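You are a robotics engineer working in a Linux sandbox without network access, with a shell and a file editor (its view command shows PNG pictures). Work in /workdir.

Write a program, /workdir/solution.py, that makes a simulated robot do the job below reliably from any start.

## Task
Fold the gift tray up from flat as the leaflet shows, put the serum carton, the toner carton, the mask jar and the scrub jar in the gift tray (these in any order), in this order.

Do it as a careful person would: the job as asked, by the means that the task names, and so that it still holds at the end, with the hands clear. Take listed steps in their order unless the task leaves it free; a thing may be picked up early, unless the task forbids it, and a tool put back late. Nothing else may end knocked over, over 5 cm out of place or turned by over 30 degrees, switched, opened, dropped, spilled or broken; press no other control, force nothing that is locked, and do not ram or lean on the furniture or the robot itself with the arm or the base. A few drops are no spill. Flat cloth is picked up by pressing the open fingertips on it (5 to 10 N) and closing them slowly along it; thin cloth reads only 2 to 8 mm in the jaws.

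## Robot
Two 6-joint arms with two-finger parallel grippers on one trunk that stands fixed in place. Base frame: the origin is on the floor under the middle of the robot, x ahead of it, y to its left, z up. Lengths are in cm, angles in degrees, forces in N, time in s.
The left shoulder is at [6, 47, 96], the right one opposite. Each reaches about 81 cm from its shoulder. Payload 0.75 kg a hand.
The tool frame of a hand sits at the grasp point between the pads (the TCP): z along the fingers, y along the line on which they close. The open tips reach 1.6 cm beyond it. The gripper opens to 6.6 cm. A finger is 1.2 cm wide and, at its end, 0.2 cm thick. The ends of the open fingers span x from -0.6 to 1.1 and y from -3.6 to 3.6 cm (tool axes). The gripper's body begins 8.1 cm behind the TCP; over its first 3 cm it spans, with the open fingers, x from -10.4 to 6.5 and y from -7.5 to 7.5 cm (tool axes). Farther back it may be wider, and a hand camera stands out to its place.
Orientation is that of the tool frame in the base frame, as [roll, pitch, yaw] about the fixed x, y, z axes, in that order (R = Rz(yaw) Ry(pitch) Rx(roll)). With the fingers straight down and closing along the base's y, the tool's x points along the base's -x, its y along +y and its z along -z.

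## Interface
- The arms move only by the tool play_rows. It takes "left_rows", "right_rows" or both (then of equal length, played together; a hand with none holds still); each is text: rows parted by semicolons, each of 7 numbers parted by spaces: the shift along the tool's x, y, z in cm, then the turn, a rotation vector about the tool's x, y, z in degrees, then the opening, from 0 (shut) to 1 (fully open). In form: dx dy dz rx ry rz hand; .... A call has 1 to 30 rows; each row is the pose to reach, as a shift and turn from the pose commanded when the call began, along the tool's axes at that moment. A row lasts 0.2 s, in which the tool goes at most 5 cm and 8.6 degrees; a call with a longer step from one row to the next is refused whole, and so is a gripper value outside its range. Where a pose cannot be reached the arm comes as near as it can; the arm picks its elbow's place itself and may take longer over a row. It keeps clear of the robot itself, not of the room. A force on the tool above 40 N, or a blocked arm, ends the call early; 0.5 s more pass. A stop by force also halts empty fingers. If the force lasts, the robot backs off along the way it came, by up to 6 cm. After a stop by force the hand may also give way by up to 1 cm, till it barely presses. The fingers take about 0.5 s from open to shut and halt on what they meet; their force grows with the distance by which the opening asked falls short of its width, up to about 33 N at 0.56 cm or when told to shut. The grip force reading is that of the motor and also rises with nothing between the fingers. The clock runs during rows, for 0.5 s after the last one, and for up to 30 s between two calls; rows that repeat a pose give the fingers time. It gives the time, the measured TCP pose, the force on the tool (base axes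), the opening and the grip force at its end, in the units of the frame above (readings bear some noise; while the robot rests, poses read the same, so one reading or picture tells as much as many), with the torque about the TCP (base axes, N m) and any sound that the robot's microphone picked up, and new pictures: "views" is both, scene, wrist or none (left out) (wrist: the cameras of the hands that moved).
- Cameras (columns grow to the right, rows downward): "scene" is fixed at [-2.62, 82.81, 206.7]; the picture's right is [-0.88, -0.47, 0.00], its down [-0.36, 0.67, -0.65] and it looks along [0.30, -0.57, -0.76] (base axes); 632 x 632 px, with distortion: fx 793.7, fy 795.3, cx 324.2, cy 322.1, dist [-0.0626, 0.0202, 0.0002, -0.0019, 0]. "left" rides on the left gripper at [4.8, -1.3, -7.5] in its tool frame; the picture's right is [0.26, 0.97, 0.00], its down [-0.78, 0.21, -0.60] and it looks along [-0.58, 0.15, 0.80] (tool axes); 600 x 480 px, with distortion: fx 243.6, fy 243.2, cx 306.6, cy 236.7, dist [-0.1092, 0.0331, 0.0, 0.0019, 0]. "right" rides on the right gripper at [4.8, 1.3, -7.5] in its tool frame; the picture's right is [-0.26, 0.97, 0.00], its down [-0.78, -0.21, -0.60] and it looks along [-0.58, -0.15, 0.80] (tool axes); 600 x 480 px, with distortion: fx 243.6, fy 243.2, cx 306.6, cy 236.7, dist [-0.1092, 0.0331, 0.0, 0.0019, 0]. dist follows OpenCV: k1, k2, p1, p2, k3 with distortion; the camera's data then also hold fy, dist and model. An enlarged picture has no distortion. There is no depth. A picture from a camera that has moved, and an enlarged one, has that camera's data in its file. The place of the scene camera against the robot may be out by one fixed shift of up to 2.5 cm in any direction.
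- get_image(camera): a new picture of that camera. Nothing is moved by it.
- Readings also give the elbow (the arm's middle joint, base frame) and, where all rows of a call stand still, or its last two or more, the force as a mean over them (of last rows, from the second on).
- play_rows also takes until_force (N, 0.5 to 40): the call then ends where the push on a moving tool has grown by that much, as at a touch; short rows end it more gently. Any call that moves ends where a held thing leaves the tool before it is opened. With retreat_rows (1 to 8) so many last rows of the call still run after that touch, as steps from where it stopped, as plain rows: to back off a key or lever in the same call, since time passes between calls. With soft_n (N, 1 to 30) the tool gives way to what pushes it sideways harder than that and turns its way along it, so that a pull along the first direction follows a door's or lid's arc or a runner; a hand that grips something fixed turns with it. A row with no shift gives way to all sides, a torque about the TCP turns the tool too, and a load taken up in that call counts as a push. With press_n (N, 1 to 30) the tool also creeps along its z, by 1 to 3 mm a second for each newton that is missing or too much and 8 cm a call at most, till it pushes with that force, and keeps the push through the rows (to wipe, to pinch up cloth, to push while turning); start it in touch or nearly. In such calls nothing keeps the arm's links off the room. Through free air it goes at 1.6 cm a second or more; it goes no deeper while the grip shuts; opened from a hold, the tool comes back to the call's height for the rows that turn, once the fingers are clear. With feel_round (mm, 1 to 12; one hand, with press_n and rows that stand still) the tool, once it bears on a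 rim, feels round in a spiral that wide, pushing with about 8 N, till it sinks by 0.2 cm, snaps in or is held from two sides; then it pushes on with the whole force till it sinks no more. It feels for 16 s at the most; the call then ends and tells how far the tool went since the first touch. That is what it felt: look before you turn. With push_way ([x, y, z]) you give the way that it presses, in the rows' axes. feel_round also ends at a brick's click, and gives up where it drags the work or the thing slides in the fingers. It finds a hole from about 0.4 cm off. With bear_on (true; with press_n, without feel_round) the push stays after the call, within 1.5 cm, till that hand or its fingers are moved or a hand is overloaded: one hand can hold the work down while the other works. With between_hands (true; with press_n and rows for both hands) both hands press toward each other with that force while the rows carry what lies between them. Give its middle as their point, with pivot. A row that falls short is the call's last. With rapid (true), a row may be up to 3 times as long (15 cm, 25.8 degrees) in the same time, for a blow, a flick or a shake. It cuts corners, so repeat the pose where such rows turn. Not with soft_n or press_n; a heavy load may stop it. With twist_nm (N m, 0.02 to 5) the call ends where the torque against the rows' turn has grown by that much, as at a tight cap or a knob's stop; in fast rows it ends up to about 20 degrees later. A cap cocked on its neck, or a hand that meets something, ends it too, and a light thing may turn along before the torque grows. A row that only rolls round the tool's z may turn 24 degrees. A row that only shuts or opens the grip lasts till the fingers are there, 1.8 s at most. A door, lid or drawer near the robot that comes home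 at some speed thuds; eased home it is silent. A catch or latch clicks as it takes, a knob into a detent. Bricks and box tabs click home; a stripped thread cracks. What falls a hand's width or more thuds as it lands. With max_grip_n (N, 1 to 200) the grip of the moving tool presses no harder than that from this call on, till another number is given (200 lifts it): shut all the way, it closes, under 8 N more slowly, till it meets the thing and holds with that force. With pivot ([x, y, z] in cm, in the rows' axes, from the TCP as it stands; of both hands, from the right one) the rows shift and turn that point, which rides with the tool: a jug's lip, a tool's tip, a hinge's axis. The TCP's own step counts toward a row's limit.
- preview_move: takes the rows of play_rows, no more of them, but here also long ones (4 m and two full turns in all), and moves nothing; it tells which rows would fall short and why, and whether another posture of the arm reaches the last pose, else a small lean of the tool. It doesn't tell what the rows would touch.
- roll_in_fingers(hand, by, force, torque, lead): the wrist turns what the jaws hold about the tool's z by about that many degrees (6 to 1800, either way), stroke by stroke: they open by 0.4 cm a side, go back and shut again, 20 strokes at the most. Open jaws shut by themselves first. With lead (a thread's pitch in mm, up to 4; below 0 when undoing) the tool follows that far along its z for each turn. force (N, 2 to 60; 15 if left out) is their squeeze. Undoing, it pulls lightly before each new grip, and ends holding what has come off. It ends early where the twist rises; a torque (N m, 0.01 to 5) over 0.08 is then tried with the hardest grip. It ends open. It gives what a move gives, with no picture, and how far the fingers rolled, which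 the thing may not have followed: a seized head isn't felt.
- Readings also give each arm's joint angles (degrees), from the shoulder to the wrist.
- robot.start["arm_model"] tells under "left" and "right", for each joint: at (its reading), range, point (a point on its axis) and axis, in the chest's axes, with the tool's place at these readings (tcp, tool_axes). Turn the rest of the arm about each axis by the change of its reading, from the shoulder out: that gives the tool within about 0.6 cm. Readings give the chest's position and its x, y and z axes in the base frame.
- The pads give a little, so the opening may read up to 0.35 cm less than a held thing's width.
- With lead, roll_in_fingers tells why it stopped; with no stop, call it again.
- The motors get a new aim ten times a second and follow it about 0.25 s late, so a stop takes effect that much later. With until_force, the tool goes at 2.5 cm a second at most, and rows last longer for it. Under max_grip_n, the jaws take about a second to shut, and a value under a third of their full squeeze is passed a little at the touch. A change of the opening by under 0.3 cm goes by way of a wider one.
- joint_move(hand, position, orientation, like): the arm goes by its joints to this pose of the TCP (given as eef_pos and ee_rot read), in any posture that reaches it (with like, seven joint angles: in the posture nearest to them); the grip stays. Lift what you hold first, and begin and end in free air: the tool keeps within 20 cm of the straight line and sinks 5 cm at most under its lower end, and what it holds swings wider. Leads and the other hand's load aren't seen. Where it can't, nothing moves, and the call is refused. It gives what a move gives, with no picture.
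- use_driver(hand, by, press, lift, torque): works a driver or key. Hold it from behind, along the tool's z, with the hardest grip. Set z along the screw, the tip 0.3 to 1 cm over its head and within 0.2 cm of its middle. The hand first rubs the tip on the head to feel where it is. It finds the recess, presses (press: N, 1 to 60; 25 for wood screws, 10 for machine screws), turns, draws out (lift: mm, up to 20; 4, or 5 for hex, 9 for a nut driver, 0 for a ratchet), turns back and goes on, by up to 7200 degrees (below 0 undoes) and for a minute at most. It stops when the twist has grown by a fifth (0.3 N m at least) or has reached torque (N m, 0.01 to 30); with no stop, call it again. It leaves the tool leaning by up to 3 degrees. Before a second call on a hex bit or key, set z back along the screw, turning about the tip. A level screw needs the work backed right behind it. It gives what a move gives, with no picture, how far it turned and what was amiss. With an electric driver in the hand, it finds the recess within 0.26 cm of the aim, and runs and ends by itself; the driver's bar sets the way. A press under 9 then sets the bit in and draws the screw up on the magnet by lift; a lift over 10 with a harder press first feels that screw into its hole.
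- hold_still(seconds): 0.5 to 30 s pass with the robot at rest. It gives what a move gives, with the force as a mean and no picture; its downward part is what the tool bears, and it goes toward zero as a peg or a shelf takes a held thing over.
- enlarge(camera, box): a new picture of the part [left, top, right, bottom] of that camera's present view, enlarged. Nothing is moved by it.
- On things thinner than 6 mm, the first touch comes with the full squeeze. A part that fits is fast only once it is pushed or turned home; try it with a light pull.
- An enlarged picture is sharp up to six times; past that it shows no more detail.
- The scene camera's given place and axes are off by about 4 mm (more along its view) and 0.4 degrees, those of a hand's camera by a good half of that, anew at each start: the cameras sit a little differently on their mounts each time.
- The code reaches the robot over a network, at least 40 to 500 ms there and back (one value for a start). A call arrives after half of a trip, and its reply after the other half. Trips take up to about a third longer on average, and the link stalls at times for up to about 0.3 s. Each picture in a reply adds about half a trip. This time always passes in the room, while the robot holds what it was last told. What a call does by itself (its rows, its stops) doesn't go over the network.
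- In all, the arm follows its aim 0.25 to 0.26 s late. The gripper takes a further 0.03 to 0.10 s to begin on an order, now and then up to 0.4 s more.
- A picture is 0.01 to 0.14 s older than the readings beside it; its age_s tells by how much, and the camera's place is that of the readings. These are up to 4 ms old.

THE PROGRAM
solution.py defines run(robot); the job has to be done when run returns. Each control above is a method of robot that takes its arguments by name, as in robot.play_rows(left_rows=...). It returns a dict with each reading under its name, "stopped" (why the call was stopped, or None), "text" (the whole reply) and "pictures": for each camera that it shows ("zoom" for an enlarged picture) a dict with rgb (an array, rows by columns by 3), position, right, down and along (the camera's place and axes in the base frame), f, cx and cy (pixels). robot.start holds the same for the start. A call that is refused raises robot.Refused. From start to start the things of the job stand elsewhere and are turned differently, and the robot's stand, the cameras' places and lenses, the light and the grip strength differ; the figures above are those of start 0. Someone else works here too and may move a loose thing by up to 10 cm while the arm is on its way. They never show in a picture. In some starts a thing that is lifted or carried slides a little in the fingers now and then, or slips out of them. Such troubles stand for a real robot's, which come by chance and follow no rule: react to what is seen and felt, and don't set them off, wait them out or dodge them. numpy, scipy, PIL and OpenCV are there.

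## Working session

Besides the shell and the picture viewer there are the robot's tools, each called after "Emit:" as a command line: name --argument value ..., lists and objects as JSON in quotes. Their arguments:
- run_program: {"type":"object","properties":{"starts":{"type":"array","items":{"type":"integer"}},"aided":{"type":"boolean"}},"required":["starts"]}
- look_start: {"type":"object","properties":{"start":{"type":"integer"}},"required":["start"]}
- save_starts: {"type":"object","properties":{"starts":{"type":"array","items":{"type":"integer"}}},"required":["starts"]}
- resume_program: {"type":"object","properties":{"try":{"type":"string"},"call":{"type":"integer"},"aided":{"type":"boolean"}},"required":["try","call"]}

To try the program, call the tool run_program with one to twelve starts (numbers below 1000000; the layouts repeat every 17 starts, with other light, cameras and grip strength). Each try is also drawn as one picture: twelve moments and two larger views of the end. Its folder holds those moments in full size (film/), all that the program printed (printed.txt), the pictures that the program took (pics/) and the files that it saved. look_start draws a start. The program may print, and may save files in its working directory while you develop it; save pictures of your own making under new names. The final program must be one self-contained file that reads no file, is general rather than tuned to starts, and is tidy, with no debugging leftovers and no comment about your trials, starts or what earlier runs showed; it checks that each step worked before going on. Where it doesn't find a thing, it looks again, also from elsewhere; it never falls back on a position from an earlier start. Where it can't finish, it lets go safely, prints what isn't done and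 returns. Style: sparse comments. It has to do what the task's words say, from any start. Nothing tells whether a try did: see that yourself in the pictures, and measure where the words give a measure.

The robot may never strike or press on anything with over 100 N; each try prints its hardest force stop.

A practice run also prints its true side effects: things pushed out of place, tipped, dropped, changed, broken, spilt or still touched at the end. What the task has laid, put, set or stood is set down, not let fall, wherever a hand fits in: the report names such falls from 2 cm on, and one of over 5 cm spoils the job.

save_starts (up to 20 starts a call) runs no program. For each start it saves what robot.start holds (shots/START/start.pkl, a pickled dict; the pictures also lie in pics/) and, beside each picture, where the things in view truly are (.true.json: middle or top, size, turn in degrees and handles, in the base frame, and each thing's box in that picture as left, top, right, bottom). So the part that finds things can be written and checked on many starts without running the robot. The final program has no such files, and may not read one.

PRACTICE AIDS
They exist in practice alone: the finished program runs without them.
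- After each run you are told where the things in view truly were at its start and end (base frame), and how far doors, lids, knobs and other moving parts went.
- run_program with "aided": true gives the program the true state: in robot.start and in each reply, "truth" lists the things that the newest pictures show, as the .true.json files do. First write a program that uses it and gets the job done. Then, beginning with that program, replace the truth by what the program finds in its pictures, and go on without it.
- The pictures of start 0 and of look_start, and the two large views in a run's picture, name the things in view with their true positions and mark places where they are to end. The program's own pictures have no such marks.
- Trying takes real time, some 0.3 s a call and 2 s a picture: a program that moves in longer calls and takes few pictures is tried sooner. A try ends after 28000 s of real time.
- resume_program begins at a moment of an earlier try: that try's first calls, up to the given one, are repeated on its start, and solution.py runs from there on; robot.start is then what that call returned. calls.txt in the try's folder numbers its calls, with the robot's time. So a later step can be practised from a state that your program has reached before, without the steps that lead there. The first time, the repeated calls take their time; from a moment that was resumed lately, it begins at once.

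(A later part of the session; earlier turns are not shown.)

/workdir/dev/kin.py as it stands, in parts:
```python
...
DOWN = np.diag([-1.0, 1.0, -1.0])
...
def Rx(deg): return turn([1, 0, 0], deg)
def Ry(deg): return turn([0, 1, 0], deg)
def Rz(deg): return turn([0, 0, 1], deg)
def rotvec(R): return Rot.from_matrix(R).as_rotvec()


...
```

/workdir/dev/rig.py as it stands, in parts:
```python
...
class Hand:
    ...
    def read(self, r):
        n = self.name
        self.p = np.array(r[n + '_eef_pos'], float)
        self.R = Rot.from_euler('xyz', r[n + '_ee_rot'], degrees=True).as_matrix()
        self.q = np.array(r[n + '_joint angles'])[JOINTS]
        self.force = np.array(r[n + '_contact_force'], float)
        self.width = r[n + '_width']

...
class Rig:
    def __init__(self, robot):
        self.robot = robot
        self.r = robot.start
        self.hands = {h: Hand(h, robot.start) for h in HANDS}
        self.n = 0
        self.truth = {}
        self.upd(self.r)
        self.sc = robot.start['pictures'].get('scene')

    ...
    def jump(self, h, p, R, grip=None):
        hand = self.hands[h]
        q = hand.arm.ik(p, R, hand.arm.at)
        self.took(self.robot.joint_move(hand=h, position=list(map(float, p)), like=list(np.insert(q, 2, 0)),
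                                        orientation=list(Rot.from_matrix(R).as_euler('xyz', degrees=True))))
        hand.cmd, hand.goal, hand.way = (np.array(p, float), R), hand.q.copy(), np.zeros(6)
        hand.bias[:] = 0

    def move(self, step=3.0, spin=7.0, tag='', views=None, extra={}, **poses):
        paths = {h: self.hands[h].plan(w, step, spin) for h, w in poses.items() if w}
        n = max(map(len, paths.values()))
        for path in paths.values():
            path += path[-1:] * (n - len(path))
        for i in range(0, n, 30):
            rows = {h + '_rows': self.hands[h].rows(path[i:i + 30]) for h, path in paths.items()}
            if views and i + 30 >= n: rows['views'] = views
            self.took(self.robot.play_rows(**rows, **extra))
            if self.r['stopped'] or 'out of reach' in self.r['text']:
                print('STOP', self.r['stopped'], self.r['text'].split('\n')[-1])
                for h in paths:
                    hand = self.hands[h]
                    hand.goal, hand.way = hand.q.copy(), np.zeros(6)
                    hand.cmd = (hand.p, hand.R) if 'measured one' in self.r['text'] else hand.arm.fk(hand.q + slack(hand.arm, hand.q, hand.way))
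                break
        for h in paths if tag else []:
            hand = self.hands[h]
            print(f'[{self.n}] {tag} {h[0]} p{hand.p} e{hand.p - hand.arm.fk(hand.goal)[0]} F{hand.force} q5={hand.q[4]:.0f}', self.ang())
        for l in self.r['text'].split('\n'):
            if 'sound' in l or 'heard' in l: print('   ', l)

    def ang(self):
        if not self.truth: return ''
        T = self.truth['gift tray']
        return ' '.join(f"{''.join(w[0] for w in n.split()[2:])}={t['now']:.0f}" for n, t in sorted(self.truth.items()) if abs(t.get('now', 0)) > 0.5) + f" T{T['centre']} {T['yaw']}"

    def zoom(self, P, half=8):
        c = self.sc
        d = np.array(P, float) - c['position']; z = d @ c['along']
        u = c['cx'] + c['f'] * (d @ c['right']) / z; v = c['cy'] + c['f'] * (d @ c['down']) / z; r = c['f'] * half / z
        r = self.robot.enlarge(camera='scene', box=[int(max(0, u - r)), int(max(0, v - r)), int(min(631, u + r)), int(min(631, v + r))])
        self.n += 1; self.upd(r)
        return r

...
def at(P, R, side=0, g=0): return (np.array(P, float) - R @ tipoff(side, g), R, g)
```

Emit:
run_program --starts '[1]' --aided true

```text
start 1: the program ran to its end; ended at 108 s after 38 calls; force stops 0; side effects: gift tray is still touched; picture: runs/016_start1/film.png
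truly, at the start (base frame, cm): gift tray middle [45.1, 3.4, 74.9], turned -89.0 degrees; serum carton middle [58.5, 36.5, 76.5], turned -46.0 degrees; gift tray inside top [45.5, 3.4, 75.1], turned -89.0 degrees; toner carton middle [59.5, -27.9, 76.5], turned -76.0 degrees; mask jar middle [46.7, 41.1, 76.4], turned -160.0 degrees; scrub jar middle [34.1, -22.1, 76.8], turned 171.0 degrees; gift tray left inner wall middle [44.7, 24.3, 74.9], turned to -0.0 degrees (shut 90.0, open 0.0); gift tray left wall top middle [44.8, 21.5, 74.9], turned to -0.0 degrees (shut 90.0, open 0.0); gift tray left outer wall middle [44.8, 18.6, 74.9], turned to 0.0 degrees (shut 90.0, open 0.0); gift tray left front ear middle [35.2, 18.7, 74.9], turned to 0.0 degrees (shut 90.0, open 0.0); gift tray left back ear middle [54.4, 19.0, 74.9], turned to 0.0 degrees (shut 90.0, open 0.0); gift tray right front ear middle [35.8, -12.2, 74.9], turned to 0.0 degrees (shut 90.0, open 0.0); gift tray front wall middle [35.4, 3.2, 74.9], turned to 0.0 degrees (shut 90.0, open 0.0); blue work board middle [47.1, 3.5, 74.4], turned -89.0 degrees; gift tray right outer wall middle [45.3, -11.7, 74.9], turned to 0.0 degrees (shut 90.0, open 0.0); gift tray back wall middle [54.8, 3.6, 74.9], turned to -0.0 degrees (shut 90.0, open 0.0)
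truly, at the end (base frame, cm): gift tray middle [45.7, 3.8, 74.9], turned -90.0 degrees; serum carton middle [58.6, 36.6, 76.5], turned -46.0 degrees; gift tray inside top [46.1, 3.8, 75.1], turned -90.0 degrees; toner carton middle [59.6, -27.8, 76.5], turned -76.0 degrees; mask jar middle [46.8, 41.2, 76.4], turned -159.0 degrees; scrub jar middle [34.2, -22.0, 76.8], turned 171.0 degrees; blue work board middle [47.2, 3.5, 74.4], turned -89.0 degrees; gift tray left front ear middle [36.2, 19.2, 75.0], turned to 0.0 degrees (shut 90.0, open 0.0); gift tray right outer wall middle [45.7, -11.4, 74.9], turned to 0.0 degrees (shut 90.0, open 0.0); gift tray front wall middle [36.0, 3.8, 74.9], turned to 0.0 degrees (shut 90.0, open 0.0); gift tray right wall top middle [45.7, -14.3, 75.0], turned to -0.0 degrees (shut 90.0, open 0.0); gift tray back wall middle [55.5, 3.7, 75.0], turned to 0.0 degrees (shut 90.0, open 0.0); gift tray right front ear middle [36.1, -11.6, 75.0], turned to 0.0 degrees (shut 90.0, open 0.0); gift tray right back ear middle [55.3, -11.7, 75.0], turned to 0.0 degrees (shut 90.0, open 0.0); gift tray right inner wall middle [45.7, -17.1, 75.0], turned to -0.0 degrees (shut 90.0, open 0.0); gift tray left outer wall middle [45.8, 18.9, 74.9], turned to 0.0 degrees (shut 90.0, open 0.0)
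truly, parts that move: gift tray left inner wall turns from 90 (shut) to 0 (open) degrees: -0 at the start, -0 to -0 on the way, 0 at the end; gift tray left wall top turns from 90 (shut) to 0 (open) degrees: -0 at the start, -0 to -0 on the way, 0 at the end; gift tray left outer wall turns from 90 (shut) to 0 (open) degrees: 0 at the start, 0 to 0.1 on the way, 0 at the end; gift tray left front ear turns from 90 (shut) to 0 (open) degrees: 0 at the start, 0 to 0 on the way, 0 at the end; gift tray left back ear turns from 90 (shut) to 0 (open) degrees: 0 at the start, 0 to 0 on the way, 0 at the end; gift tray right front ear turns from 90 (shut) to 0 (open) degrees: 0 at the start, 0 to 0.1 on the way, 0 at the end; gift tray front wall turns from 90 (shut) to 0 (open) degrees: 0 at the start, 0 to 0.1 on the way, 0 at the end; gift tray right outer wall turns from 90 (shut) to 0 (open) degrees: 0 at the start, 0 to 0 on the way, 0 at the end
5.36 -2.96 77.  ] e[0.14 0.35 1.25] F[ -9.3 -10.2  13. ] q5=39  T[45.5, 3.5, 74.9] -90.0
[11] up l p[33.01 12.93 77.15] e[ 0.11 -0.34  0.1 ] F[ 0.7 -2.1 -4. ] q5=31  T[45.6, 3.5, 74.9] -90.0
[12] fold30 l p[32.94 13.22 77.9 ] e[-0.04 -0.05 -0.15] F[ 0.4 -3.7 -5.3] q5=30  T[45.6, 3.6, 74.9] -90.0
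[13] back l p[32.38 13.4  76.53] e[-0.22  0.14 -0.12] F[-0.9  2.7  3.2] q5=31  T[45.6, 3.6, 74.9] -90.0
[14] fold45 l p[33.63 13.03 78.82] e[-0.02 -0.25 -0.03] F[-0.4  0.2 -3.8] q5=30  T[45.6, 3.6, 74.9] -90.0
[16] back l p[32.68 13.15 76.64] e[ 0.08 -0.11 -0.01] F[0.5 0.  2.3] q5=31  T[45.6, 3.6, 74.9] -90.0
[17] fold60 l p[34.9  13.07 78.78] e[ 0.07 -0.23 -0.07] F[-1.4 -0.3 -4. ] q5=29  T[45.6, 3.6, 74.9] -90.0
[18] back l p[32.73 13.14 76.71] e[ 0.13 -0.12  0.06] F[ 1.7 -1.6  2.2] q5=32  T[45.6, 3.6, 74.9] -90.0
[19] fold75 l p[35.73 13.23 78.91] e[ 0.03 -0.08  0.06] F[-0.5 -0.4 -4.1] q5=28  T[45.6, 3.6, 74.9] -90.0
[20] back l p[32.78 13.28 76.75] e[0.18 0.02 0.1 ] F[ 0.7 -1.1  2.3] q5=31  T[45.6, 3.6, 74.9] -90.0
[21] fold90 l p[36.43 13.28 78.82] e[-0.02 -0.05 -0.03] F[-1.2 -0.3 -2.8] q5=28  T[45.6, 3.6, 74.9] -90.0
[23] back l p[32.71 13.21 76.84] e[ 0.11 -0.05  0.19] F[ 2.3 -0.5  1.9] q5=31  T[45.6, 3.6, 74.9] -90.0
[24] fold105 l p[37.25 13.33 78.91] e[ 0.05 -0.01  0.06] F[ 0.3 -0.5 -1.8] q5=27  T[45.6, 3.6, 74.9] -90.0
[25] back l p[32.71 13.18 76.63] e[ 0.11 -0.08 -0.02] F[ 1.1 -1.2  2.9] q5=32  T[45.6, 3.6, 74.9] -90.0
[26] fold120 l p[38.03 13.28 78.79] e[-0.03 -0.07 -0.06] F[-0.4  0.4 -3. ] q5=27  T[45.6, 3.6, 74.9] -90.0
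[27] back l p[32.65 13.23 76.62] e[ 0.05 -0.03 -0.03] F[ 0.7 -1.3  2.9] q5=32  T[45.6, 3.6, 74.9] -90.0
[28] fold135 l p[39.32 13.3  79.05] e[ 0.07 -0.08  0.2 ] F[-1.2  0.8 -3.1] q5=26  T[45.6, 3.6, 74.9] -90.0
[30] back l p[32.81 13.12 76.69] e[ 0.21 -0.14  0.04] F[ 0.5 -1.1  2.9] q5=31  T[45.7, 3.7, 74.9] -90.0
[31] fold150 l p[39.93 13.26 78.11] e[ 0.02 -0.13  0.06] F[-3.1  3.7  2.3] q5=25  T[45.7, 3.7, 74.9] -90.0
[32] back l p[32.56 13.21 76.6 ] e[-0.04 -0.05 -0.05] F[ 1.3 -3.  -4. ] q5=32  T[45.7, 3.7, 74.9] -90.0
[33] fold165 l p[40.23 13.31 77.22] e[-0.08 -0.08  0.14] F[-2.6  3.5  2.9] q5=25  T[45.7, 3.7, 74.9] -90.0
[34] back l p[32.54 13.23 76.73] e[-0.06 -0.03  0.08] F[ 2.1 -3.8 -3.8] q5=31  T[45.7, 3.7, 74.9] -90.0
[35] later l p[32.48 13.33 76.78] e[-0.12  0.07  0.13] F[ 1.5 -1.8 -2.4] q5=32  T[45.7, 3.7, 74.9] -90.0
[36] later l p[32.43 13.29 76.98] e[-0.17  0.03  0.33] F[ 0.3 -0.9 -1.3] q5=32  T[45.7, 3.8, 74.9] -90.0
```

```bash
cd /workdir; head -14 runs/016_start1/printed.txt; ls runs/016_start1/pics; ./mont 600 2 $(ls runs/016_start1/pics/*zoom*.png | head -2)
```

```text
[4] down r p[36.25 -5.54 76.55] e[ 0.05 -0.03  0.97] F[-4.8 -8.4 18.7] q5=56  T[45.1, 3.4, 74.9] -89.0
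[4] down l p[30.81 12.92 76.29] e[-0.09 -0.31  0.14] F[-2.3  4.7  7.8] q5=33  T[45.1, 3.4, 74.9] -89.0
[5] pinch r p[36.24 -5.5  76.55] e[0.04 0.01 0.97] F[-7.2 -8.9 18.4] q5=56  T[45.1, 3.5, 74.9] -89.0
6.54
[6] lift r p[36.85 -5.42 77.15] e[0.31 0.08 0.95] F[-4.  -2.9 14.8] q5=68  T[45.1, 3.5, 74.9] -89.0
[6] lift l p[31.71 12.32 76.31] e[-0.89 -0.94  0.16] F[-5.7  2.7  4.1] q5=31  T[45.1, 3.5, 74.9] -89.0
[8] off r p[36.64 -5.61 79.81] e[ 0.1  -0.11 -0.09] F[ 0.2 -1.  -2.7] q5=72  T[45.3, 3.5, 74.9] -89.0
[9] mv r p[44.99 -3.36 78.26] e[-0.23 -0.05  0.01] F[-6.2 -5.3  1.8] q5=41  T[45.4, 3.5, 74.9] -90.0
[10] press r p[45.36 -2.96 77.  ] e[0.14 0.35 1.25] F[ -9.3 -10.2  13. ] q5=39  T[45.5, 3.5, 74.9] -90.0
[11] up l p[33.01 12.93 77.15] e[ 0.11 -0.34  0.1 ] F[ 0.7 -2.1 -4. ] q5=31  T[45.6, 3.5, 74.9] -90.0
[12] fold30 l p[32.94 13.22 77.9 ] e[-0.04 -0.05 -0.15] F[ 0.4 -3.7 -5.3] q5=30  T[45.6, 3.6, 74.9] -90.0
[13] back l p[32.38 13.4  76.53] e[-0.22  0.14 -0.12] F[-0.9  2.7  3.2] q5=31  T[45.6, 3.6, 74.9] -90.0
[14] fold45 l p[33.63 13.03 78.82] e[-0.02 -0.25 -0.03] F[-0.4  0.2 -3.8] q5=30  T[45.6, 3.6, 74.9] -90.0
[16] back l p[32.68 13.15 76.64] e[ 0.08 -0.11 -0.01] F[0.5 0.  2.3] q5=31  T[45.6, 3.6, 74.9] -90.0
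000_left.json
000_left.png
000_right.json
000_right.png
000_scene.json
000_scene.png
009_zoom.json
009_zoom.png
019_zoom.json
019_zoom.png
027_zoom.json
027_zoom.png
036_zoom.json
036_zoom.png
```

View /tmp/m.png

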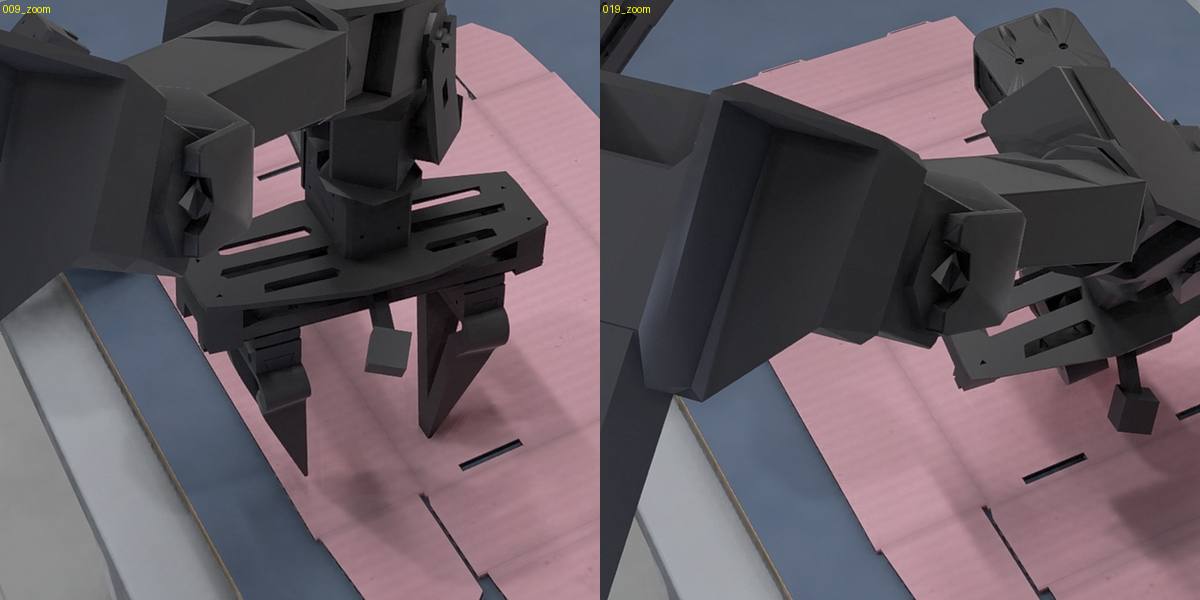

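```bash
cd /workdir; cat > dev/e5.py <<'EOF'
def run(robot):
    g=Rig(robot)
    def frame():
        T=g.truth['gift tray']; return np.array([*T['centre'][:2],74.8]),Rz(T['yaw']+90)
    c,Y=frame()
    W=lambda u,v,z: c+Y@np.array([u,v,z])
    RA=lambda th: Y@Ry(th)@Rz(90)@DOWN
    RB=Y@Rx(-25)@Ry(-40)@Rz(-90)@DOWN
    g.jump('left',W(-14,18,15),RB); g.jump('right',W(-9,-3,12),RA(-2))
    A=lambda z,th=-2,gr=1,u=-5.7: (at(W(u,-3,z),RA(th),-1,1)[0],RA(th),gr)
    B=lambda u,z,R=RB: at(W(u,11,z),R,0,0)
    H=g.hands['right']
    def tilt(): return np.degrees(rotvec(H.R@RA(0).T)).round(1)
    for trial in range(3):
        g.move(right=[A(2,-6,u=-6.6)],left=[B(-13.2,2)])
        g.move(right=[A(0.7,-6,u=-6.6),A(0.7,-6,u=-4.9)],step=0.6,tag='nudge'); print(tilt())
        g.move(right=[A(-0.6,-1,u=-4.9)],step=0.6,tag='down'); print(tilt())
        u=-4.9
        c0=c.copy(); du=g.truth['gift tray']['centre'][0]-c[0]
        g.move(right=[A(-0.6,-1,gr=0.85,u=u)+(2,)],left=[B(-13.0+du,0.1)],extra=dict(max_grip_n=8),tag='pinch')
        print(H.width)
        g.move(right=[A(-0.6,8,gr=0.85,u=u)+(4,)],left=[B(-13+du,0.1)+(4,),B(-10.8+du,0.2)+(2,)],tag='lift'); print(tilt(),H.width)
        g.zoom(W(-10,0,1),14)
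        g.move(right=[A(0.5,8,gr=1,u=u),A(3,8,gr=1,u=u)],extra=dict(max_grip_n=200),tag='off')
        c,Y=frame()
        if g.truth['gift tray front wall']['now']>2: break
        g.move(left=[B(-14,2)])
    else: return
    RH=Y@Rx(35)@Rz(90)@DOWN
    g.move(right=[at(W(-3,-9,6),RH),at(W(0,-6,2),RH)]); g.move(right=[at(W(0,-6,-0.5),RH)],step=0.6,tag='press')
    g.move(left=[B(-11,1.0)],step=0.5,tag='up')
    for a in (30,45,60,75,90,105,120,135,150,165):
        b=np.radians(a)
        h=min(2.8,4*np.sin(b))
        g.move(left=[B(-7.15-h/np.tan(b)-0.3,h)],step=1); s=g.ang()
        if a%45==0: g.zoom(W(-8,0,1),14)
        g.move(left=[B(-11.3,0.6)],step=1); print(a,s,'|',g.ang())
    robot.hold_still(seconds=10); g.move(left=[B(-11.3,0.6)],tag='later')
    robot.hold_still(seconds=30); g.move(left=[B(-11.3,0.6)],tag='later')
EOF
./mk dev/kin.py dev/rig.py dev/e5.py
```

```text
(no output)
```

Emit:
run_program --starts '[1]' --aided true

```text
start 1: the program crashed; ended at 45 s after 22 calls; force stops 0; side effects: gift board is still touched; gift tray is still touched; gift tray front is still touched; picture: runs/017_start1/film.png
truly, at the start (base frame, cm): gift tray middle [45.1, 3.4, 74.9], turned -89.0 degrees; serum carton middle [58.5, 36.5, 76.5], turned -46.0 degrees; gift tray inside top [45.5, 3.4, 75.1], turned -89.0 degrees; toner carton middle [59.5, -27.9, 76.5], turned -76.0 degrees; mask jar middle [46.7, 41.1, 76.4], turned -160.0 degrees; scrub jar middle [34.1, -22.1, 76.8], turned 171.0 degrees; gift tray left inner wall middle [44.7, 24.3, 74.9], turned to -0.0 degrees (shut 90.0, open 0.0); gift tray left wall top middle [44.8, 21.5, 74.9], turned to -0.0 degrees (shut 90.0, open 0.0); gift tray left outer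 wall middle [44.8, 18.6, 74.9], turned to 0.0 degrees (shut 90.0, open 0.0); gift tray left front ear middle [35.2, 18.7, 74.9], turned to 0.0 degrees (shut 90.0, open 0.0); gift tray left back ear middle [54.4, 19.0, 74.9], turned to 0.0 degrees (shut 90.0, open 0.0); gift tray right front ear middle [35.8, -12.2, 74.9], turned to 0.0 degrees (shut 90.0, open 0.0); gift tray front wall middle [35.4, 3.2, 74.9], turned to 0.0 degrees (shut 90.0, open 0.0); blue work board middle [47.1, 3.5, 74.4], turned -89.0 degrees; gift tray right outer wall middle [45.3, -11.7, 74.9], turned to 0.0 degrees (shut 90.0, open 0.0); gift tray back wall middle [54.8, 3.6, 74.9], turned to -0.0 degrees (shut 90.0, open 0.0)
truly, at the end (base frame, cm): gift tray middle [48.1, 3.0, 74.9], turned -96.0 degrees; serum carton middle [58.5, 36.5, 76.5], turned -46.0 degrees; gift tray inside top [48.5, 2.9, 75.1], turned -96.0 degrees; toner carton middle [59.6, -27.9, 76.5], turned -76.0 degrees; mask jar middle [46.7, 41.1, 76.4], turned -160.0 degrees; scrub jar middle [34.2, -22.1, 76.8], turned 171.0 degrees; gift tray front wall middle [38.4, 3.9, 75.0], turned to 0.4 degrees (shut 90.0, open 0.0); gift tray left front ear middle [40.1, 19.3, 75.0], turned to 0.1 degrees (shut 90.0, open 0.0); blue work board middle [47.1, 3.5, 74.4], turned -89.0 degrees; gift tray right front ear middle [37.0, -11.4, 75.0], turned to 0.1 degrees (shut 90.0, open 0.0); gift tray left outer wall middle [49.6, 18.0, 75.0], turned to 0.0 degrees (shut 90.0, open 0.0); gift tray right outer wall middle [46.6, -12.1, 75.0], turned to 0.1 degrees (shut 90.0, open 0.0); gift tray left wall top middle [49.9, 20.9, 75.0], turned to -0.0 degrees (shut 90.0, open 0.0); gift tray left inner wall middle [50.1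, 23.7, 75.0], turned to -0.0 degrees (shut 90.0, open 0.0); gift tray right wall top middle [46.3, -15.0, 75.0], turned to -0.0 degrees (shut 90.0, open 0.0); gift tray back wall middle [57.7, 2.0, 75.0], turned to 0.0 degrees (shut 90.0, open 0.0)
truly, parts that move: gift tray left inner wall turns from 90 (shut) to 0 (open) degrees: -0 at the start, -0 to -0 on the way, -0 at the end; gift tray left wall top turns from 90 (shut) to 0 (open) degrees: -0 at the start, -0 to -0 on the way, -0 at the end; gift tray left outer wall turns from 90 (shut) to 0 (open) degrees: 0 at the start, 0 to 0.1 on the way, 0 at the end; gift tray left front ear turns from 90 (shut) to 0 (open) degrees: 0 at the start, 0 to 0.1 on the way, 0.1 at the end; gift tray left back ear turns from 90 (shut) to 0 (open) degrees: 0 at the start, 0 to 0 on the way, 0 at the end; gift tray right front ear turns from 90 (shut) to 0 (open) degrees: 0 at the start, 0 to 0.1 on the way, 0.1 at the end; gift tray front wall turns from 90 (shut) to 0 (open) degrees: 0 at the start, 0 to 1.2 on the way, 0.4 at the end; gift tray right outer wall turns from 90 (shut) to 0 (open) degrees: 0 at the start, 0 to 0.1 on the way, 0.1 at the end
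ft r p[37.51  0.99 77.09] e[0.31 0.48 0.85] F[ 1.8  2.9 10.6] q5=79  T[45.8, 3.3, 74.9] -91.0
[7] lift l p[32.77 13.56 76.39] e[-0.51 -0.93  0.17] F[-7.1  3.1  5.2] q5=32  T[45.8, 3.3, 74.9] -91.0
[ 1.2  7.3 -0. ] 5.6
[9] off r p[37.32  0.38 79.57] e[ 0.12 -0.13 -0.27] F[-0.3 -0.3 -3. ] q5=84  T[46.2, 3.2, 74.9] -92.0
[12] nudge r p[37.28  0.95 76.78] e[-0.48  0.21  0.03] F[-7.1 -9.2  3.5] q5=66  T[46.5, 3.2, 74.9] -92.0
[-0.2 -5.5  0.2]
[13] down r p[37.51  1.04 76.61] e[-0.37  0.3   0.87] F[ -9.6 -12.7  11.1] q5=70 fw=1 T[46.6, 3.2, 74.9] -92.0
[ 0.1 -1.4  0.3]
[14] pinch r p[37.58  1.12 76.66] e[-0.3   0.38  0.92] F[-6.1 -6.9 10.7] q5=71 fw=1 T[46.7, 3.2, 74.9] -92.0
[14] pinch l p[33.31 14.57 76.42] e[ 0.35 -0.34  0.3 ] F[-1.1  1.   4.9] q5=34 fw=1 T[46.7, 3.2, 74.9] -92.0
6.43
[15] lift r p[38.58  1.02 77.1 ] e[0.42 0.29 0.86] F[3.8 4.  9.1] q5=81  T[47.1, 2.9, 74.9] -95.0
[15] lift l p[34.79 14.1  76.41] e[-0.37 -0.73  0.19] F[-6.2  1.9  4.8] q5=32  T[47.1, 2.9, 74.9] -95.0
[1.5 7.3 0.1] 5.57
[17] off r p[38.11  0.75 80.32] e[-0.05  0.02  0.48] F[ 8.5 12.2 -1.8] q5=84  T[47.5, 2.9, 74.9] -96.0
[20] nudge r p[38.51  1.02 76.79] e[-0.4  -0.02  0.04] F[-8.3 -8.4  1.9] q5=69  T[47.8, 2.9, 75.0] -95.0
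[-0.8 -5.6  0.3]
[21] down r p[38.81  1.23 76.63] e[-0.22  0.21  0.89] F[ -8.6 -13.1   8.4] q5=73  T[48.0, 2.9, 74.9] -96.0
[-0.  -1.1  0.4]
[22] pinch r p[38.86  1.28 76.64] e[-0.17  0.26  0.9 ] F[-4.5 -5.3  9. ] q5=74  T[48.1, 3.0, 74.9] -96.0
[22] pinch l p[35.59 15.21 76.4 ] e[ 0.41 -0.21  0.28] F[-1.1  1.7  4.6] q5=32  T[48.1, 3.0, 74.9] -96.0
6.48
Traceback (most recent call last):
  File "solution.py", line 210, in run
    g.move(right=[A(-0.6,8,gr=0.85,u=u)+(4,)],left=[B(-13+du,0.1)+(4,),B(-10.8+du,0.2)+(2,)],tag='lift'); print(tilt(),H.width)
    ~~~~~~^^^^^^^^^^^^^^^^^^^^^^^^^^^^^^^^^^^^^^^^^^^^^^^^^^^^^^^^^^^^^^^^^^^^^^^^^^^^^^^^^^^^^^^^^^^^^^
  File "solution.py", line 148, in move
    paths = {h: self.hands[h].plan(w, step, spin) for h, w in poses.items() if w}
                ~~~~~~~~~~~~~~~~~~^^^^^^^^^^^^^^^
  File "solution.py", line 103, in plan
    raise RuntimeError(f'the {self.name} hand cannot reach {np.round(p2, 1)} {q}')
RuntimeError: the right hand cannot reach [39.3  1.  76.2] [ 52.89  69.7   29.45   6.84  85.07 -32.  ]
```

```bash
cd /workdir; cat > dev/e6.py <<'EOF'
def run(robot):
    g=Rig(robot)
    def frame():
        T=g.truth['gift tray']; return np.array([*T['centre'][:2],74.8]),Rz(T['yaw']+90)
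    c,Y=frame()
    W=lambda u,v,z: c+Y@np.array([u,v,z])
    RR=Y@Rx(20)@Ry(-10)@Rz(90)@DOWN; RL=Y@Rx(-20)@Ry(-10)@Rz(-90)@DOWN
    g.jump('left',W(8,24,14),RL); g.jump('right',W(8,-24,14),RR)
    def both(u,z,**k): g.move(left=[at(W(u,21.5,z),RL)],right=[at(W(u,-21.5,z),RR)],**k)
    both(8.2,2); both(8.2,0,step=0.6,tag='down'); both(-1.3,0,step=1,tag='pull'); both(0,4)
    c,Y=frame()
    RB=Y@Rx(-10)@Ry(-45)@Rz(-90)@DOWN
    B=lambda u,z,R=RB: at(W(u,7,z),R,0,0)
    RH=Y@Rx(35)@Rz(90)@DOWN
    g.move(right=[at(W(0,-12,6),RH),at(W(0,-6,2),RH)],left=[at(W(0,18,8),RL),B(-13.5,3)]); g.move(right=[at(W(0,-6,-0.3),RH)],left=[B(-13.5,-0.6)],step=0.6,tag='press')
    g.move(left=[B(-11,-0.6)],step=0.5,tag='under')
    g.move(left=[B(-11,1.0)],step=0.5,tag='up')
    for a in (30,45,60,75,90,105,120,135,150,165):
        b=np.radians(a)
        h=min(2.8,4*np.sin(b))
        g.move(left=[B(-7.15-h/np.tan(b)-0.3,h)],step=1); s=g.ang()
        if a%45==0: g.zoom(W(-8,0,1),16)
        g.move(left=[B(-11.0,0.6)],step=1); print(a,s,'|',g.ang())
    robot.hold_still(seconds=10); g.move(left=[B(-11.3,0.6)],tag='later')
    robot.hold_still(seconds=30); g.move(left=[B(-11.3,0.6)],tag='later')
EOF
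./mk dev/kin.py dev/rig.py dev/e6.py
```

```text
(no output)
```

Emit:
run_program --starts '[1]' --aided true

```text
start 1: the program ran to its end; ended at 80 s after 37 calls; force stops 0; side effects: gift tray is still touched; picture: runs/018_start1/film.png
truly, at the start (base frame, cm): gift tray middle [45.1, 3.4, 74.9], turned -89.0 degrees; serum carton middle [58.5, 36.5, 76.5], turned -46.0 degrees; gift tray inside top [45.5, 3.4, 75.1], turned -89.0 degrees; toner carton middle [59.5, -27.9, 76.5], turned -76.0 degrees; mask jar middle [46.7, 41.1, 76.4], turned -160.0 degrees; scrub jar middle [34.1, -22.1, 76.8], turned 171.0 degrees; gift tray left inner wall middle [44.7, 24.3, 74.9], turned to -0.0 degrees (shut 90.0, open 0.0); gift tray left wall top middle [44.8, 21.5, 74.9], turned to -0.0 degrees (shut 90.0, open 0.0); gift tray left outer wall middle [44.8, 18.6, 74.9], turned to 0.0 degrees (shut 90.0, open 0.0); gift tray left front ear middle [35.2, 18.7, 74.9], turned to 0.0 degrees (shut 90.0, open 0.0); gift tray left back ear middle [54.4, 19.0, 74.9], turned to 0.0 degrees (shut 90.0, open 0.0); gift tray right front ear middle [35.8, -12.2, 74.9], turned to 0.0 degrees (shut 90.0, open 0.0); gift tray front wall middle [35.4, 3.2, 74.9], turned to 0.0 degrees (shut 90.0, open 0.0); blue work board middle [47.1, 3.5, 74.4], turned -89.0 degrees; gift tray right outer wall middle [45.3, -11.7, 74.9], turned to 0.0 degrees (shut 90.0, open 0.0); gift tray back wall middle [54.8, 3.6, 74.9], turned to -0.0 degrees (shut 90.0, open 0.0)
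truly, at the end (base frame, cm): gift tray middle [37.4, 3.4, 74.9], turned -89.0 degrees; serum carton middle [58.5, 36.5, 76.5], turned -46.0 degrees; gift tray inside top [37.8, 3.4, 75.1], turned -89.0 degrees; toner carton middle [59.5, -27.9, 76.5], turned -76.0 degrees; mask jar middle [46.7, 41.1, 76.4], turned -160.0 degrees; scrub jar middle [33.8, -22.5, 76.8], turned 177.0 degrees; gift tray left front ear middle [27.5, 18.7, 74.9], turned to 0.0 degrees (shut 90.0, open 0.0); gift tray right outer wall middle [37.7, -11.7, 75.0], turned to 0.0 degrees (shut 90.0, open 0.0); gift tray back wall middle [47.1, 3.6, 75.0], turned to 0.0 degrees (shut 90.0, open 0.0); blue work board middle [47.1, 3.5, 74.4], turned -89.0 degrees; gift tray left outer wall middle [37.1, 18.5, 74.9], turned to 0.0 degrees (shut 90.0, open 0.0); gift tray right wall top middle [37.7, -14.6, 75.0], turned to -0.0 degrees (shut 90.0, open 0.0); gift tray front wall middle [27.7, 3.2, 74.9], turned to -0.0 degrees (shut 90.0, open 0.0); gift tray left wall top middle [37.1, 21.4, 75.0], turned to -0.0 degrees (shut 90.0, open 0.0); gift tray right back ear middle [47.2, -11.9, 75.0], turned to 0.0 degrees (shut 90.0, open 0.0); gift tray right front ear middle [28.1, -12.2, 75.0], turned to 0.0 degrees (shut 90.0, open 0.0)
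truly, parts that move: gift tray left inner wall turns from 90 (shut) to 0 (open) degrees: -0 at the start, -0 to -0 on the way, 0 at the end; gift tray left wall top turns from 90 (shut) to 0 (open) degrees: -0 at the start, -0 to -0 on the way, -0 at the end; gift tray left outer wall turns from 90 (shut) to 0 (open) degrees: 0 at the start, 0 to 0 on the way, 0 at the end; gift tray left front ear turns from 90 (shut) to 0 (open) degrees: 0 at the start, 0 to 0 on the way, 0 at the end; gift tray left back ear turns from 90 (shut) to 0 (open) degrees: 0 at the start, 0 to 0 on the way, 0 at the end; gift tray right front ear turns from 90 (shut) to 0 (open) degrees: 0 at the start, 0 to 0.1 on the way, 0 at the end; gift tray front wall turns from 90 (shut) to 0 (open) degrees: 0 at the start, 0 to 0 on the way, -0 at the end; gift tray right outer wall turns from 90 (shut) to 0 (open) degrees: 0 at the start, 0 to 0 on the way, 0 at the end
28.03 14.31 80.96] e[0.01 0.   0.06] F[-0.5  3.2  2.6] q5=26  T[37.4, 3.4, 74.9] -89.0
STOP None chest axes: [[1.0, 0.0, 0.0], [0.0, 1.0, 0.0], [0.0, 0.0, 1.0]]
STOP None chest axes: [[1.0, 0.0, 0.0], [0.0, 1.0, 0.0], [0.0, 0.0, 1.0]]
30  T[37.4, 3.4, 74.9] -89.0 |  T[37.4, 3.4, 74.9] -89.0
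STOP None chest axes: [[1.0, 0.0, 0.0], [0.0, 1.0, 0.0], [0.0, 0.0, 1.0]]
STOP None chest axes: [[1.0, 0.0, 0.0], [0.0, 1.0, 0.0], [0.0, 0.0, 1.0]]
45  T[37.4, 3.4, 74.9] -89.0 |  T[37.4, 3.4, 74.9] -89.0
STOP None chest axes: [[1.0, 0.0, 0.0], [0.0, 1.0, 0.0], [0.0, 0.0, 1.0]]
STOP None chest axes: [[1.0, 0.0, 0.0], [0.0, 1.0, 0.0], [0.0, 0.0, 1.0]]
60  T[37.4, 3.4, 74.9] -89.0 |  T[37.4, 3.4, 74.9] -89.0
STOP None chest axes: [[1.0, 0.0, 0.0], [0.0, 1.0, 0.0], [0.0, 0.0, 1.0]]
STOP None chest axes: [[1.0, 0.0, 0.0], [0.0, 1.0, 0.0], [0.0, 0.0, 1.0]]
75  T[37.4, 3.4, 74.9] -89.0 |  T[37.4, 3.4, 74.9] -89.0
STOP None chest axes: [[1.0, 0.0, 0.0], [0.0, 1.0, 0.0], [0.0, 0.0, 1.0]]
STOP None chest axes: [[1.0, 0.0, 0.0], [0.0, 1.0, 0.0], [0.0, 0.0, 1.0]]
90  T[37.4, 3.4, 74.9] -89.0 |  T[37.4, 3.4, 74.9] -89.0
STOP None chest axes: [[1.0, 0.0, 0.0], [0.0, 1.0, 0.0], [0.0, 0.0, 1.0]]
STOP None chest axes: [[1.0, 0.0, 0.0], [0.0, 1.0, 0.0], [0.0, 0.0, 1.0]]
105  T[37.4, 3.4, 74.9] -89.0 |  T[37.4, 3.4, 74.9] -89.0
STOP None chest axes: [[1.0, 0.0, 0.0], [0.0, 1.0, 0.0], [0.0, 0.0, 1.0]]
STOP None chest axes: [[1.0, 0.0, 0.0], [0.0, 1.0, 0.0], [0.0, 0.0, 1.0]]
120  T[37.4, 3.4, 74.9] -89.0 |  T[37.4, 3.4, 74.9] -89.0
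STOP None chest axes: [[1.0, 0.0, 0.0], [0.0, 1.0, 0.0], [0.0, 0.0, 1.0]]
STOP None chest axes: [[1.0, 0.0, 0.0], [0.0, 1.0, 0.0], [0.0, 0.0, 1.0]]
135  T[37.4, 3.4, 74.9] -89.0 |  T[37.4, 3.4, 74.9] -89.0
STOP None chest axes: [[1.0, 0.0, 0.0], [0.0, 1.0, 0.0], [0.0, 0.0, 1.0]]
STOP None chest axes: [[1.0, 0.0, 0.0], [0.0, 1.0, 0.0], [0.0, 0.0, 1.0]]
150  T[37.4, 3.4, 74.9] -89.0 |  T[37.4, 3.4, 74.9] -89.0
STOP None chest axes: [[1.0, 0.0, 0.0], [0.0, 1.0, 0.0], [0.0, 0.0, 1.0]]
STOP None chest axes: [[1.0, 0.0, 0.0], [0.0, 1.0, 0.0], [0.0, 0.0, 1.0]]
165  T[37.4, 3.4, 74.9] -89.0 |  T[37.4, 3.4, 74.9] -89.0
STOP None chest axes: [[1.0, 0.0, 0.0], [0.0, 1.0, 0.0], [0.0, 0.0, 1.0]]
[34] later l p[28.14 14.07 80.9 ] e[-0.02 -0.02  0.01] F[-0.1  2.7  1.3] q5=26  T[37.4, 3.4, 74.9] -89.0
STOP None chest axes: [[1.0, 0.0, 0.0], [0.0, 1.0, 0.0], [0.0, 0.0, 1.0]]
[35] later l p[28.11 13.99 80.89] e[-0.03 -0.06  0.08] F[-0.1  0.3  2.2] q5=26  T[37.4, 3.4, 74.9] -89.0
```

```bash
cd /workdir; head -14 runs/018_start1/printed.txt; sed -n 5,12p runs/018_start1/calls.txt | cut -c1-400; ./mont 600 2 $(ls runs/018_start1/pics/*zoom*.png | head -1) $(ls runs/018_start1/film/* | tail -1)
```

```text
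[4] down l p[52.51 25.12 76.65] e[-0.13 -0.22  0.28] F[-9.   5.3  8.7] q5=34  T[45.1, 3.4, 74.9] -89.0
[4] down r p[ 53.49 -18.2   76.66] e[0.09 0.06 0.29] F[-5.6 -3.8  5.3] q5=37  T[45.1, 3.4, 74.9] -89.0
[5] pull l p[43.88 25.39 76.75] e[0.74 0.22 0.38] F[ 5.  -0.1 -1.6] q5=21  T[37.8, 3.4, 75.0] -89.0
[5] pull r p[ 44.67 -18.61  76.76] e[ 0.77 -0.18  0.39] F[5.8 2.4 0.8] q5=23  T[37.8, 3.4, 75.0] -89.0
STOP None chest axes: [[1.0, 0.0, 0.0], [0.0, 1.0, 0.0], [0.0, 0.0, 1.0]]
STOP None chest axes: [[1.0, 0.0, 0.0], [0.0, 1.0, 0.0], [0.0, 0.0, 1.0]]
[8] press r p[37.51 -3.11 77.21] e[-0.03  0.02  0.05] F[-3.8 -3.9  2.2] q5=30  T[37.4, 3.4, 74.9] -89.0
[8] press l p[28.03 14.34 80.94] e[ 0.03 -0.01  0.02] F[-1.2  3.3  2.7] q5=26  T[37.4, 3.4, 74.9] -89.0
STOP None chest axes: [[1.0, 0.0, 0.0], [0.0, 1.0, 0.0], [0.0, 0.0, 1.0]]
[9] under l p[28.03 14.32 80.95] e[ 0.    0.04 -0.02] F[-0.6  2.8  1.7] q5=26  T[37.4, 3.4, 74.9] -89.0
STOP None chest axes: [[1.0, 0.0, 0.0], [0.0, 1.0, 0.0], [0.0, 0.0, 1.0]]
[10] up l p[28.03 14.31 80.96] e[0.01 0.   0.06] F[-0.5  3.2  2.6] q5=26  T[37.4, 3.4, 74.9] -89.0
STOP None chest axes: [[1.0, 0.0, 0.0], [0.0, 1.0, 0.0], [0.0, 0.0, 1.0]]
STOP None chest axes: [[1.0, 0.0, 0.0], [0.0, 1.0, 0.0], [0.0, 0.0, 1.0]]
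5 10.9 s play_rows
6 12.0 s play_rows
7 14.6 s play_rows
8 15.7 s play_rows
9 16.7 s play_rows
10 17.6 s play_rows
11 18.5 s play_rows
12 19.4 s play_rows
```

View /tmp/m.png

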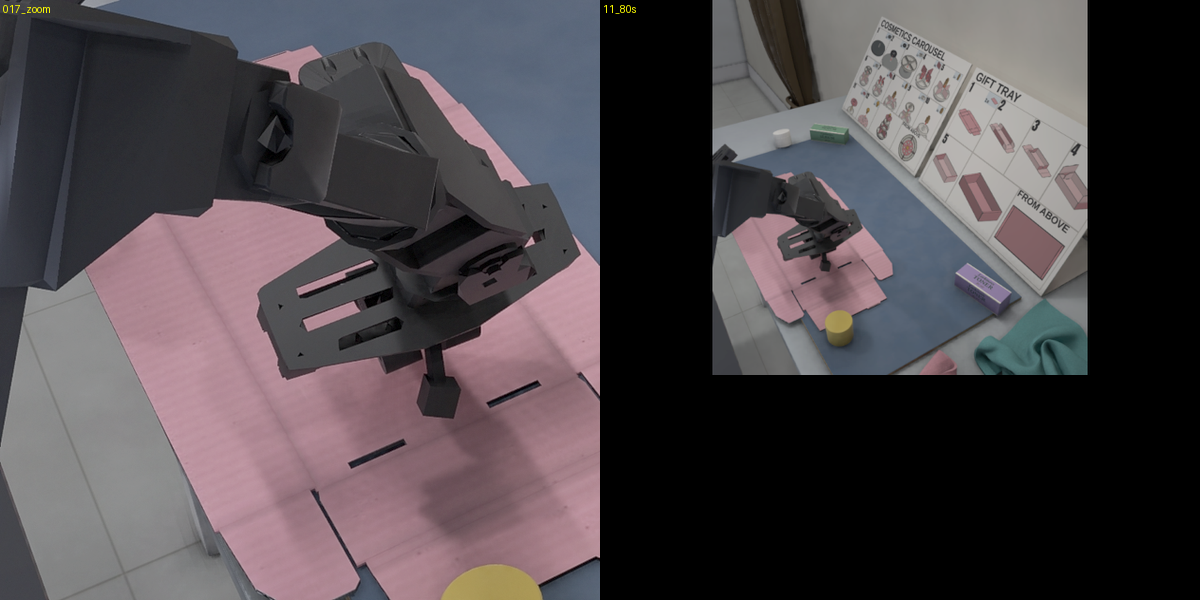

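```bash
cd /workdir; python - <<'EOF'
import re
s=open('dev/rig.py').read()
s=s.replace("""print('STOP', self.r['stopped'], self.r['text'].split('\\n')[-1])""","""print('STOP', self.r['stopped'], [l for l in self.r['text'].split('\\n') if not l.startswith(('left_', 'right_', 'chest', 'time'))])
                self.stops += 1
                if self.stops > 3: raise RuntimeError('stops')""")
s=s.replace("        self.n = 0\n","        self.n = self.stops = 0\n")
open('dev/rig.py','w').write(s)
s=open('dev/e6.py').read()
s=s.replace("B=lambda u,z,R=RB: at(W(u,7,z),R,0,0)","B=lambda u,z,R=RB: at(W(u,9,z),R,0,0)").replace("RB=Y@Rx(-10)@Ry(-45)@Rz(-90)@DOWN","RB=Y@Rx(-25)@Ry(-40)@Rz(-90)@DOWN")
s=s.replace("at(W(0,-6,2),RH)","at(W(0,-8,2),RH)").replace("at(W(0,-6,-0.3),RH)","at(W(0,-8,-0.3),RH)")
open('dev/e6.py','w').write(s)
EOF
./mk dev/kin.py dev/rig.py dev/e6.py
```

```text
(no output)
```

Emit:
run_program --starts '[1]' --aided true

```text
start 1: the program crashed; ended at 18 s after 10 calls; force stops 0; side effects: none; picture: runs/019_start1/film.png
truly, at the start (base frame, cm): gift tray middle [45.1, 3.4, 74.9], turned -89.0 degrees; serum carton middle [58.5, 36.5, 76.5], turned -46.0 degrees; gift tray inside top [45.5, 3.4, 75.1], turned -89.0 degrees; toner carton middle [59.5, -27.9, 76.5], turned -76.0 degrees; mask jar middle [46.7, 41.1, 76.4], turned -160.0 degrees; scrub jar middle [34.1, -22.1, 76.8], turned 171.0 degrees; gift tray left inner wall middle [44.7, 24.3, 74.9], turned to -0.0 degrees (shut 90.0, open 0.0); gift tray left wall top middle [44.8, 21.5, 74.9], turned to -0.0 degrees (shut 90.0, open 0.0); gift tray left outer wall middle [44.8, 18.6, 74.9], turned to 0.0 degrees (shut 90.0, open 0.0); gift tray left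 front ear middle [35.2, 18.7, 74.9], turned to 0.0 degrees (shut 90.0, open 0.0); gift tray left back ear middle [54.4, 19.0, 74.9], turned to 0.0 degrees (shut 90.0, open 0.0); gift tray right front ear middle [35.8, -12.2, 74.9], turned to 0.0 degrees (shut 90.0, open 0.0); gift tray front wall middle [35.4, 3.2, 74.9], turned to 0.0 degrees (shut 90.0, open 0.0); blue work board middle [47.1, 3.5, 74.4], turned -89.0 degrees; gift tray right outer wall middle [45.3, -11.7, 74.9], turned to 0.0 degrees (shut 90.0, open 0.0); gift tray back wall middle [54.8, 3.6, 74.9], turned to -0.0 degrees (shut 90.0, open 0.0)
truly, at the end (base frame, cm): gift tray middle [37.4, 3.4, 74.9], turned -89.0 degrees; serum carton middle [58.5, 36.5, 76.5], turned -46.0 degrees; gift tray inside top [37.8, 3.4, 75.1], turned -89.0 degrees; toner carton middle [59.5, -27.9, 76.5], turned -76.0 degrees; mask jar middle [46.7, 41.1, 76.4], turned -160.0 degrees; scrub jar middle [33.9, -22.5, 76.8], turned 176.0 degrees; gift tray left front ear middle [27.6, 18.7, 75.0], turned to 0.1 degrees (shut 90.0, open 0.0); gift tray right outer wall middle [37.7, -11.7, 74.9], turned to 0.0 degrees (shut 90.0, open 0.0); gift tray right wall top middle [37.8, -14.6, 75.0], turned to -0.0 degrees (shut 90.0, open 0.0); gift tray left outer wall middle [37.2, 18.6, 75.0], turned to 0.0 degrees (shut 90.0, open 0.0); gift tray right front ear middle [28.1, -12.2, 75.0], turned to 0.0 degrees (shut 90.0, open 0.0); gift tray left wall top middle [37.1, 21.5, 75.0], turned to -0.0 degrees (shut 90.0, open 0.0); gift tray right back ear middle [47.3, -11.8, 75.0], turned to 0.0 degrees (shut 90.0, open 0.0); gift tray right inner wall middle [37.8, -17.4, 74.9], turned to 0.0 degrees (shut 90.0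, open 0.0); gift tray front wall middle [27.7, 3.2, 74.9], turned to -0.0 degrees (shut 90.0, open 0.0); blue work board middle [47.1, 3.5, 74.4], turned -89.0 degrees
truly, parts that move: gift tray left inner wall turns from 90 (shut) to 0 (open) degrees: -0 at the start, -0 to -0 on the way, 0 at the end; gift tray left wall top turns from 90 (shut) to 0 (open) degrees: -0 at the start, -0 to -0 on the way, -0 at the end; gift tray left outer wall turns from 90 (shut) to 0 (open) degrees: 0 at the start, 0 to 0 on the way, 0 at the end; gift tray left front ear turns from 90 (shut) to 0 (open) degrees: 0 at the start, 0 to 0.1 on the way, 0.1 at the end; gift tray left back ear turns from 90 (shut) to 0 (open) degrees: 0 at the start, 0 to 0 on the way, 0 at the end; gift tray right front ear turns from 90 (shut) to 0 (open) degrees: 0 at the start, 0 to 0 on the way, 0 at the end; gift tray front wall turns from 90 (shut) to 0 (open) degrees: 0 at the start, 0 to 0 on the way, -0 at the end; gift tray right outer wall turns from 90 (shut) to 0 (open) degrees: 0 at the start, 0 to 0 on the way, 0 at the end
[4] down l p[52.37 25.28 76.64] e[-0.27 -0.06  0.27] F[-10.    6.1  10.8] q5=34  T[45.1, 3.4, 74.9] -89.0
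[4] down r p[ 53.3  -18.07  76.65] e[-0.1   0.19  0.28] F[-8.5 -5.   7.3] q5=37  T[45.1, 3.4, 74.9] -89.0
[5] pull l p[43.88 25.38 76.75] e[0.74 0.21 0.38] F[ 5.9 -0.8 -0.6] q5=21  T[37.8, 3.4, 75.0] -89.0
[5] pull r p[ 44.7  -18.62  76.77] e[ 0.8  -0.19  0.4 ] F[5.7 1.7 0.3] q5=24  T[37.8, 3.4, 75.0] -89.0
STOP None ["left hand out of reach, approached as far as the arm can: row 8 (row 8: the arm would meet the robot's body; short by 0.9 cm and 2.0 degrees)", "left joints allow a turn about the tool's z of: [10.0, -90.0]", "right joints allow a turn about the tool's z of: [260.0, -80.0]"]
STOP None ["left hand out of reach, approached as far as the arm can: row 1 (row 1: the arm would meet the robot's body; short by 1.0 cm and 1.0 degrees)", "left joints allow a turn about the tool's z of: [10.0, -90.0]", "right joints allow a turn about the tool's z of: [270.0, -80.0]"]
[8] press r p[37.41 -5.11 77.33] e[ 0.01 -0.01  0.05] F[-3.7 -3.5  2.4] q5=30  T[37.4, 3.4, 74.9] -89.0
[8] press l p[28.14 15.94 80.9 ] e[ 0.01 -0.03  0.06] F[1.1 0.7 1.4] q5=17  T[37.4, 3.4, 74.9] -89.0
STOP None ["left hand out of reach, approached as far as the arm can: row 1 (row 1: the arm would meet the robot's body; short by 0.6 cm and 1.0 degrees)", "left joints allow a turn about the tool's z of: [10.0, -90.0]"]
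[9] under l p[28.13 15.95 80.89] e[-0.03 -0.03  0.03] F[0.9 0.2 1.3] q5=17  T[37.4, 3.4, 74.9] -89.0
STOP None ["left hand out of reach, approached as far as the arm can: row 1 (row 1: the arm would meet the robot's body; short by 0.7 cm and 1.0 degrees)", "left joints allow a turn about the tool's z of: [10.0, -90.0]"]
Traceback (most recent call last):
  File "solution.py", line 207, in run
    g.move(left=[B(-11,1.0)],step=0.5,tag='up')
    ~~~~~~^^^^^^^^^^^^^^^^^^^^^^^^^^^^^^^^^^^^^
  File "solution.py", line 159, in move
    if self.stops > 3: raise RuntimeError('stops')
                       ^^^^^^^^^^^^^^^^^^^^^^^^^^^
RuntimeError: stops
```

```bash
cd /workdir; ./mont 420 4 $(for i in 0 1 2 3 4 5 6 7 8 9 10 11; do echo shots/$i/pics/000_scene.png; done)
```

```text
(no output)
```

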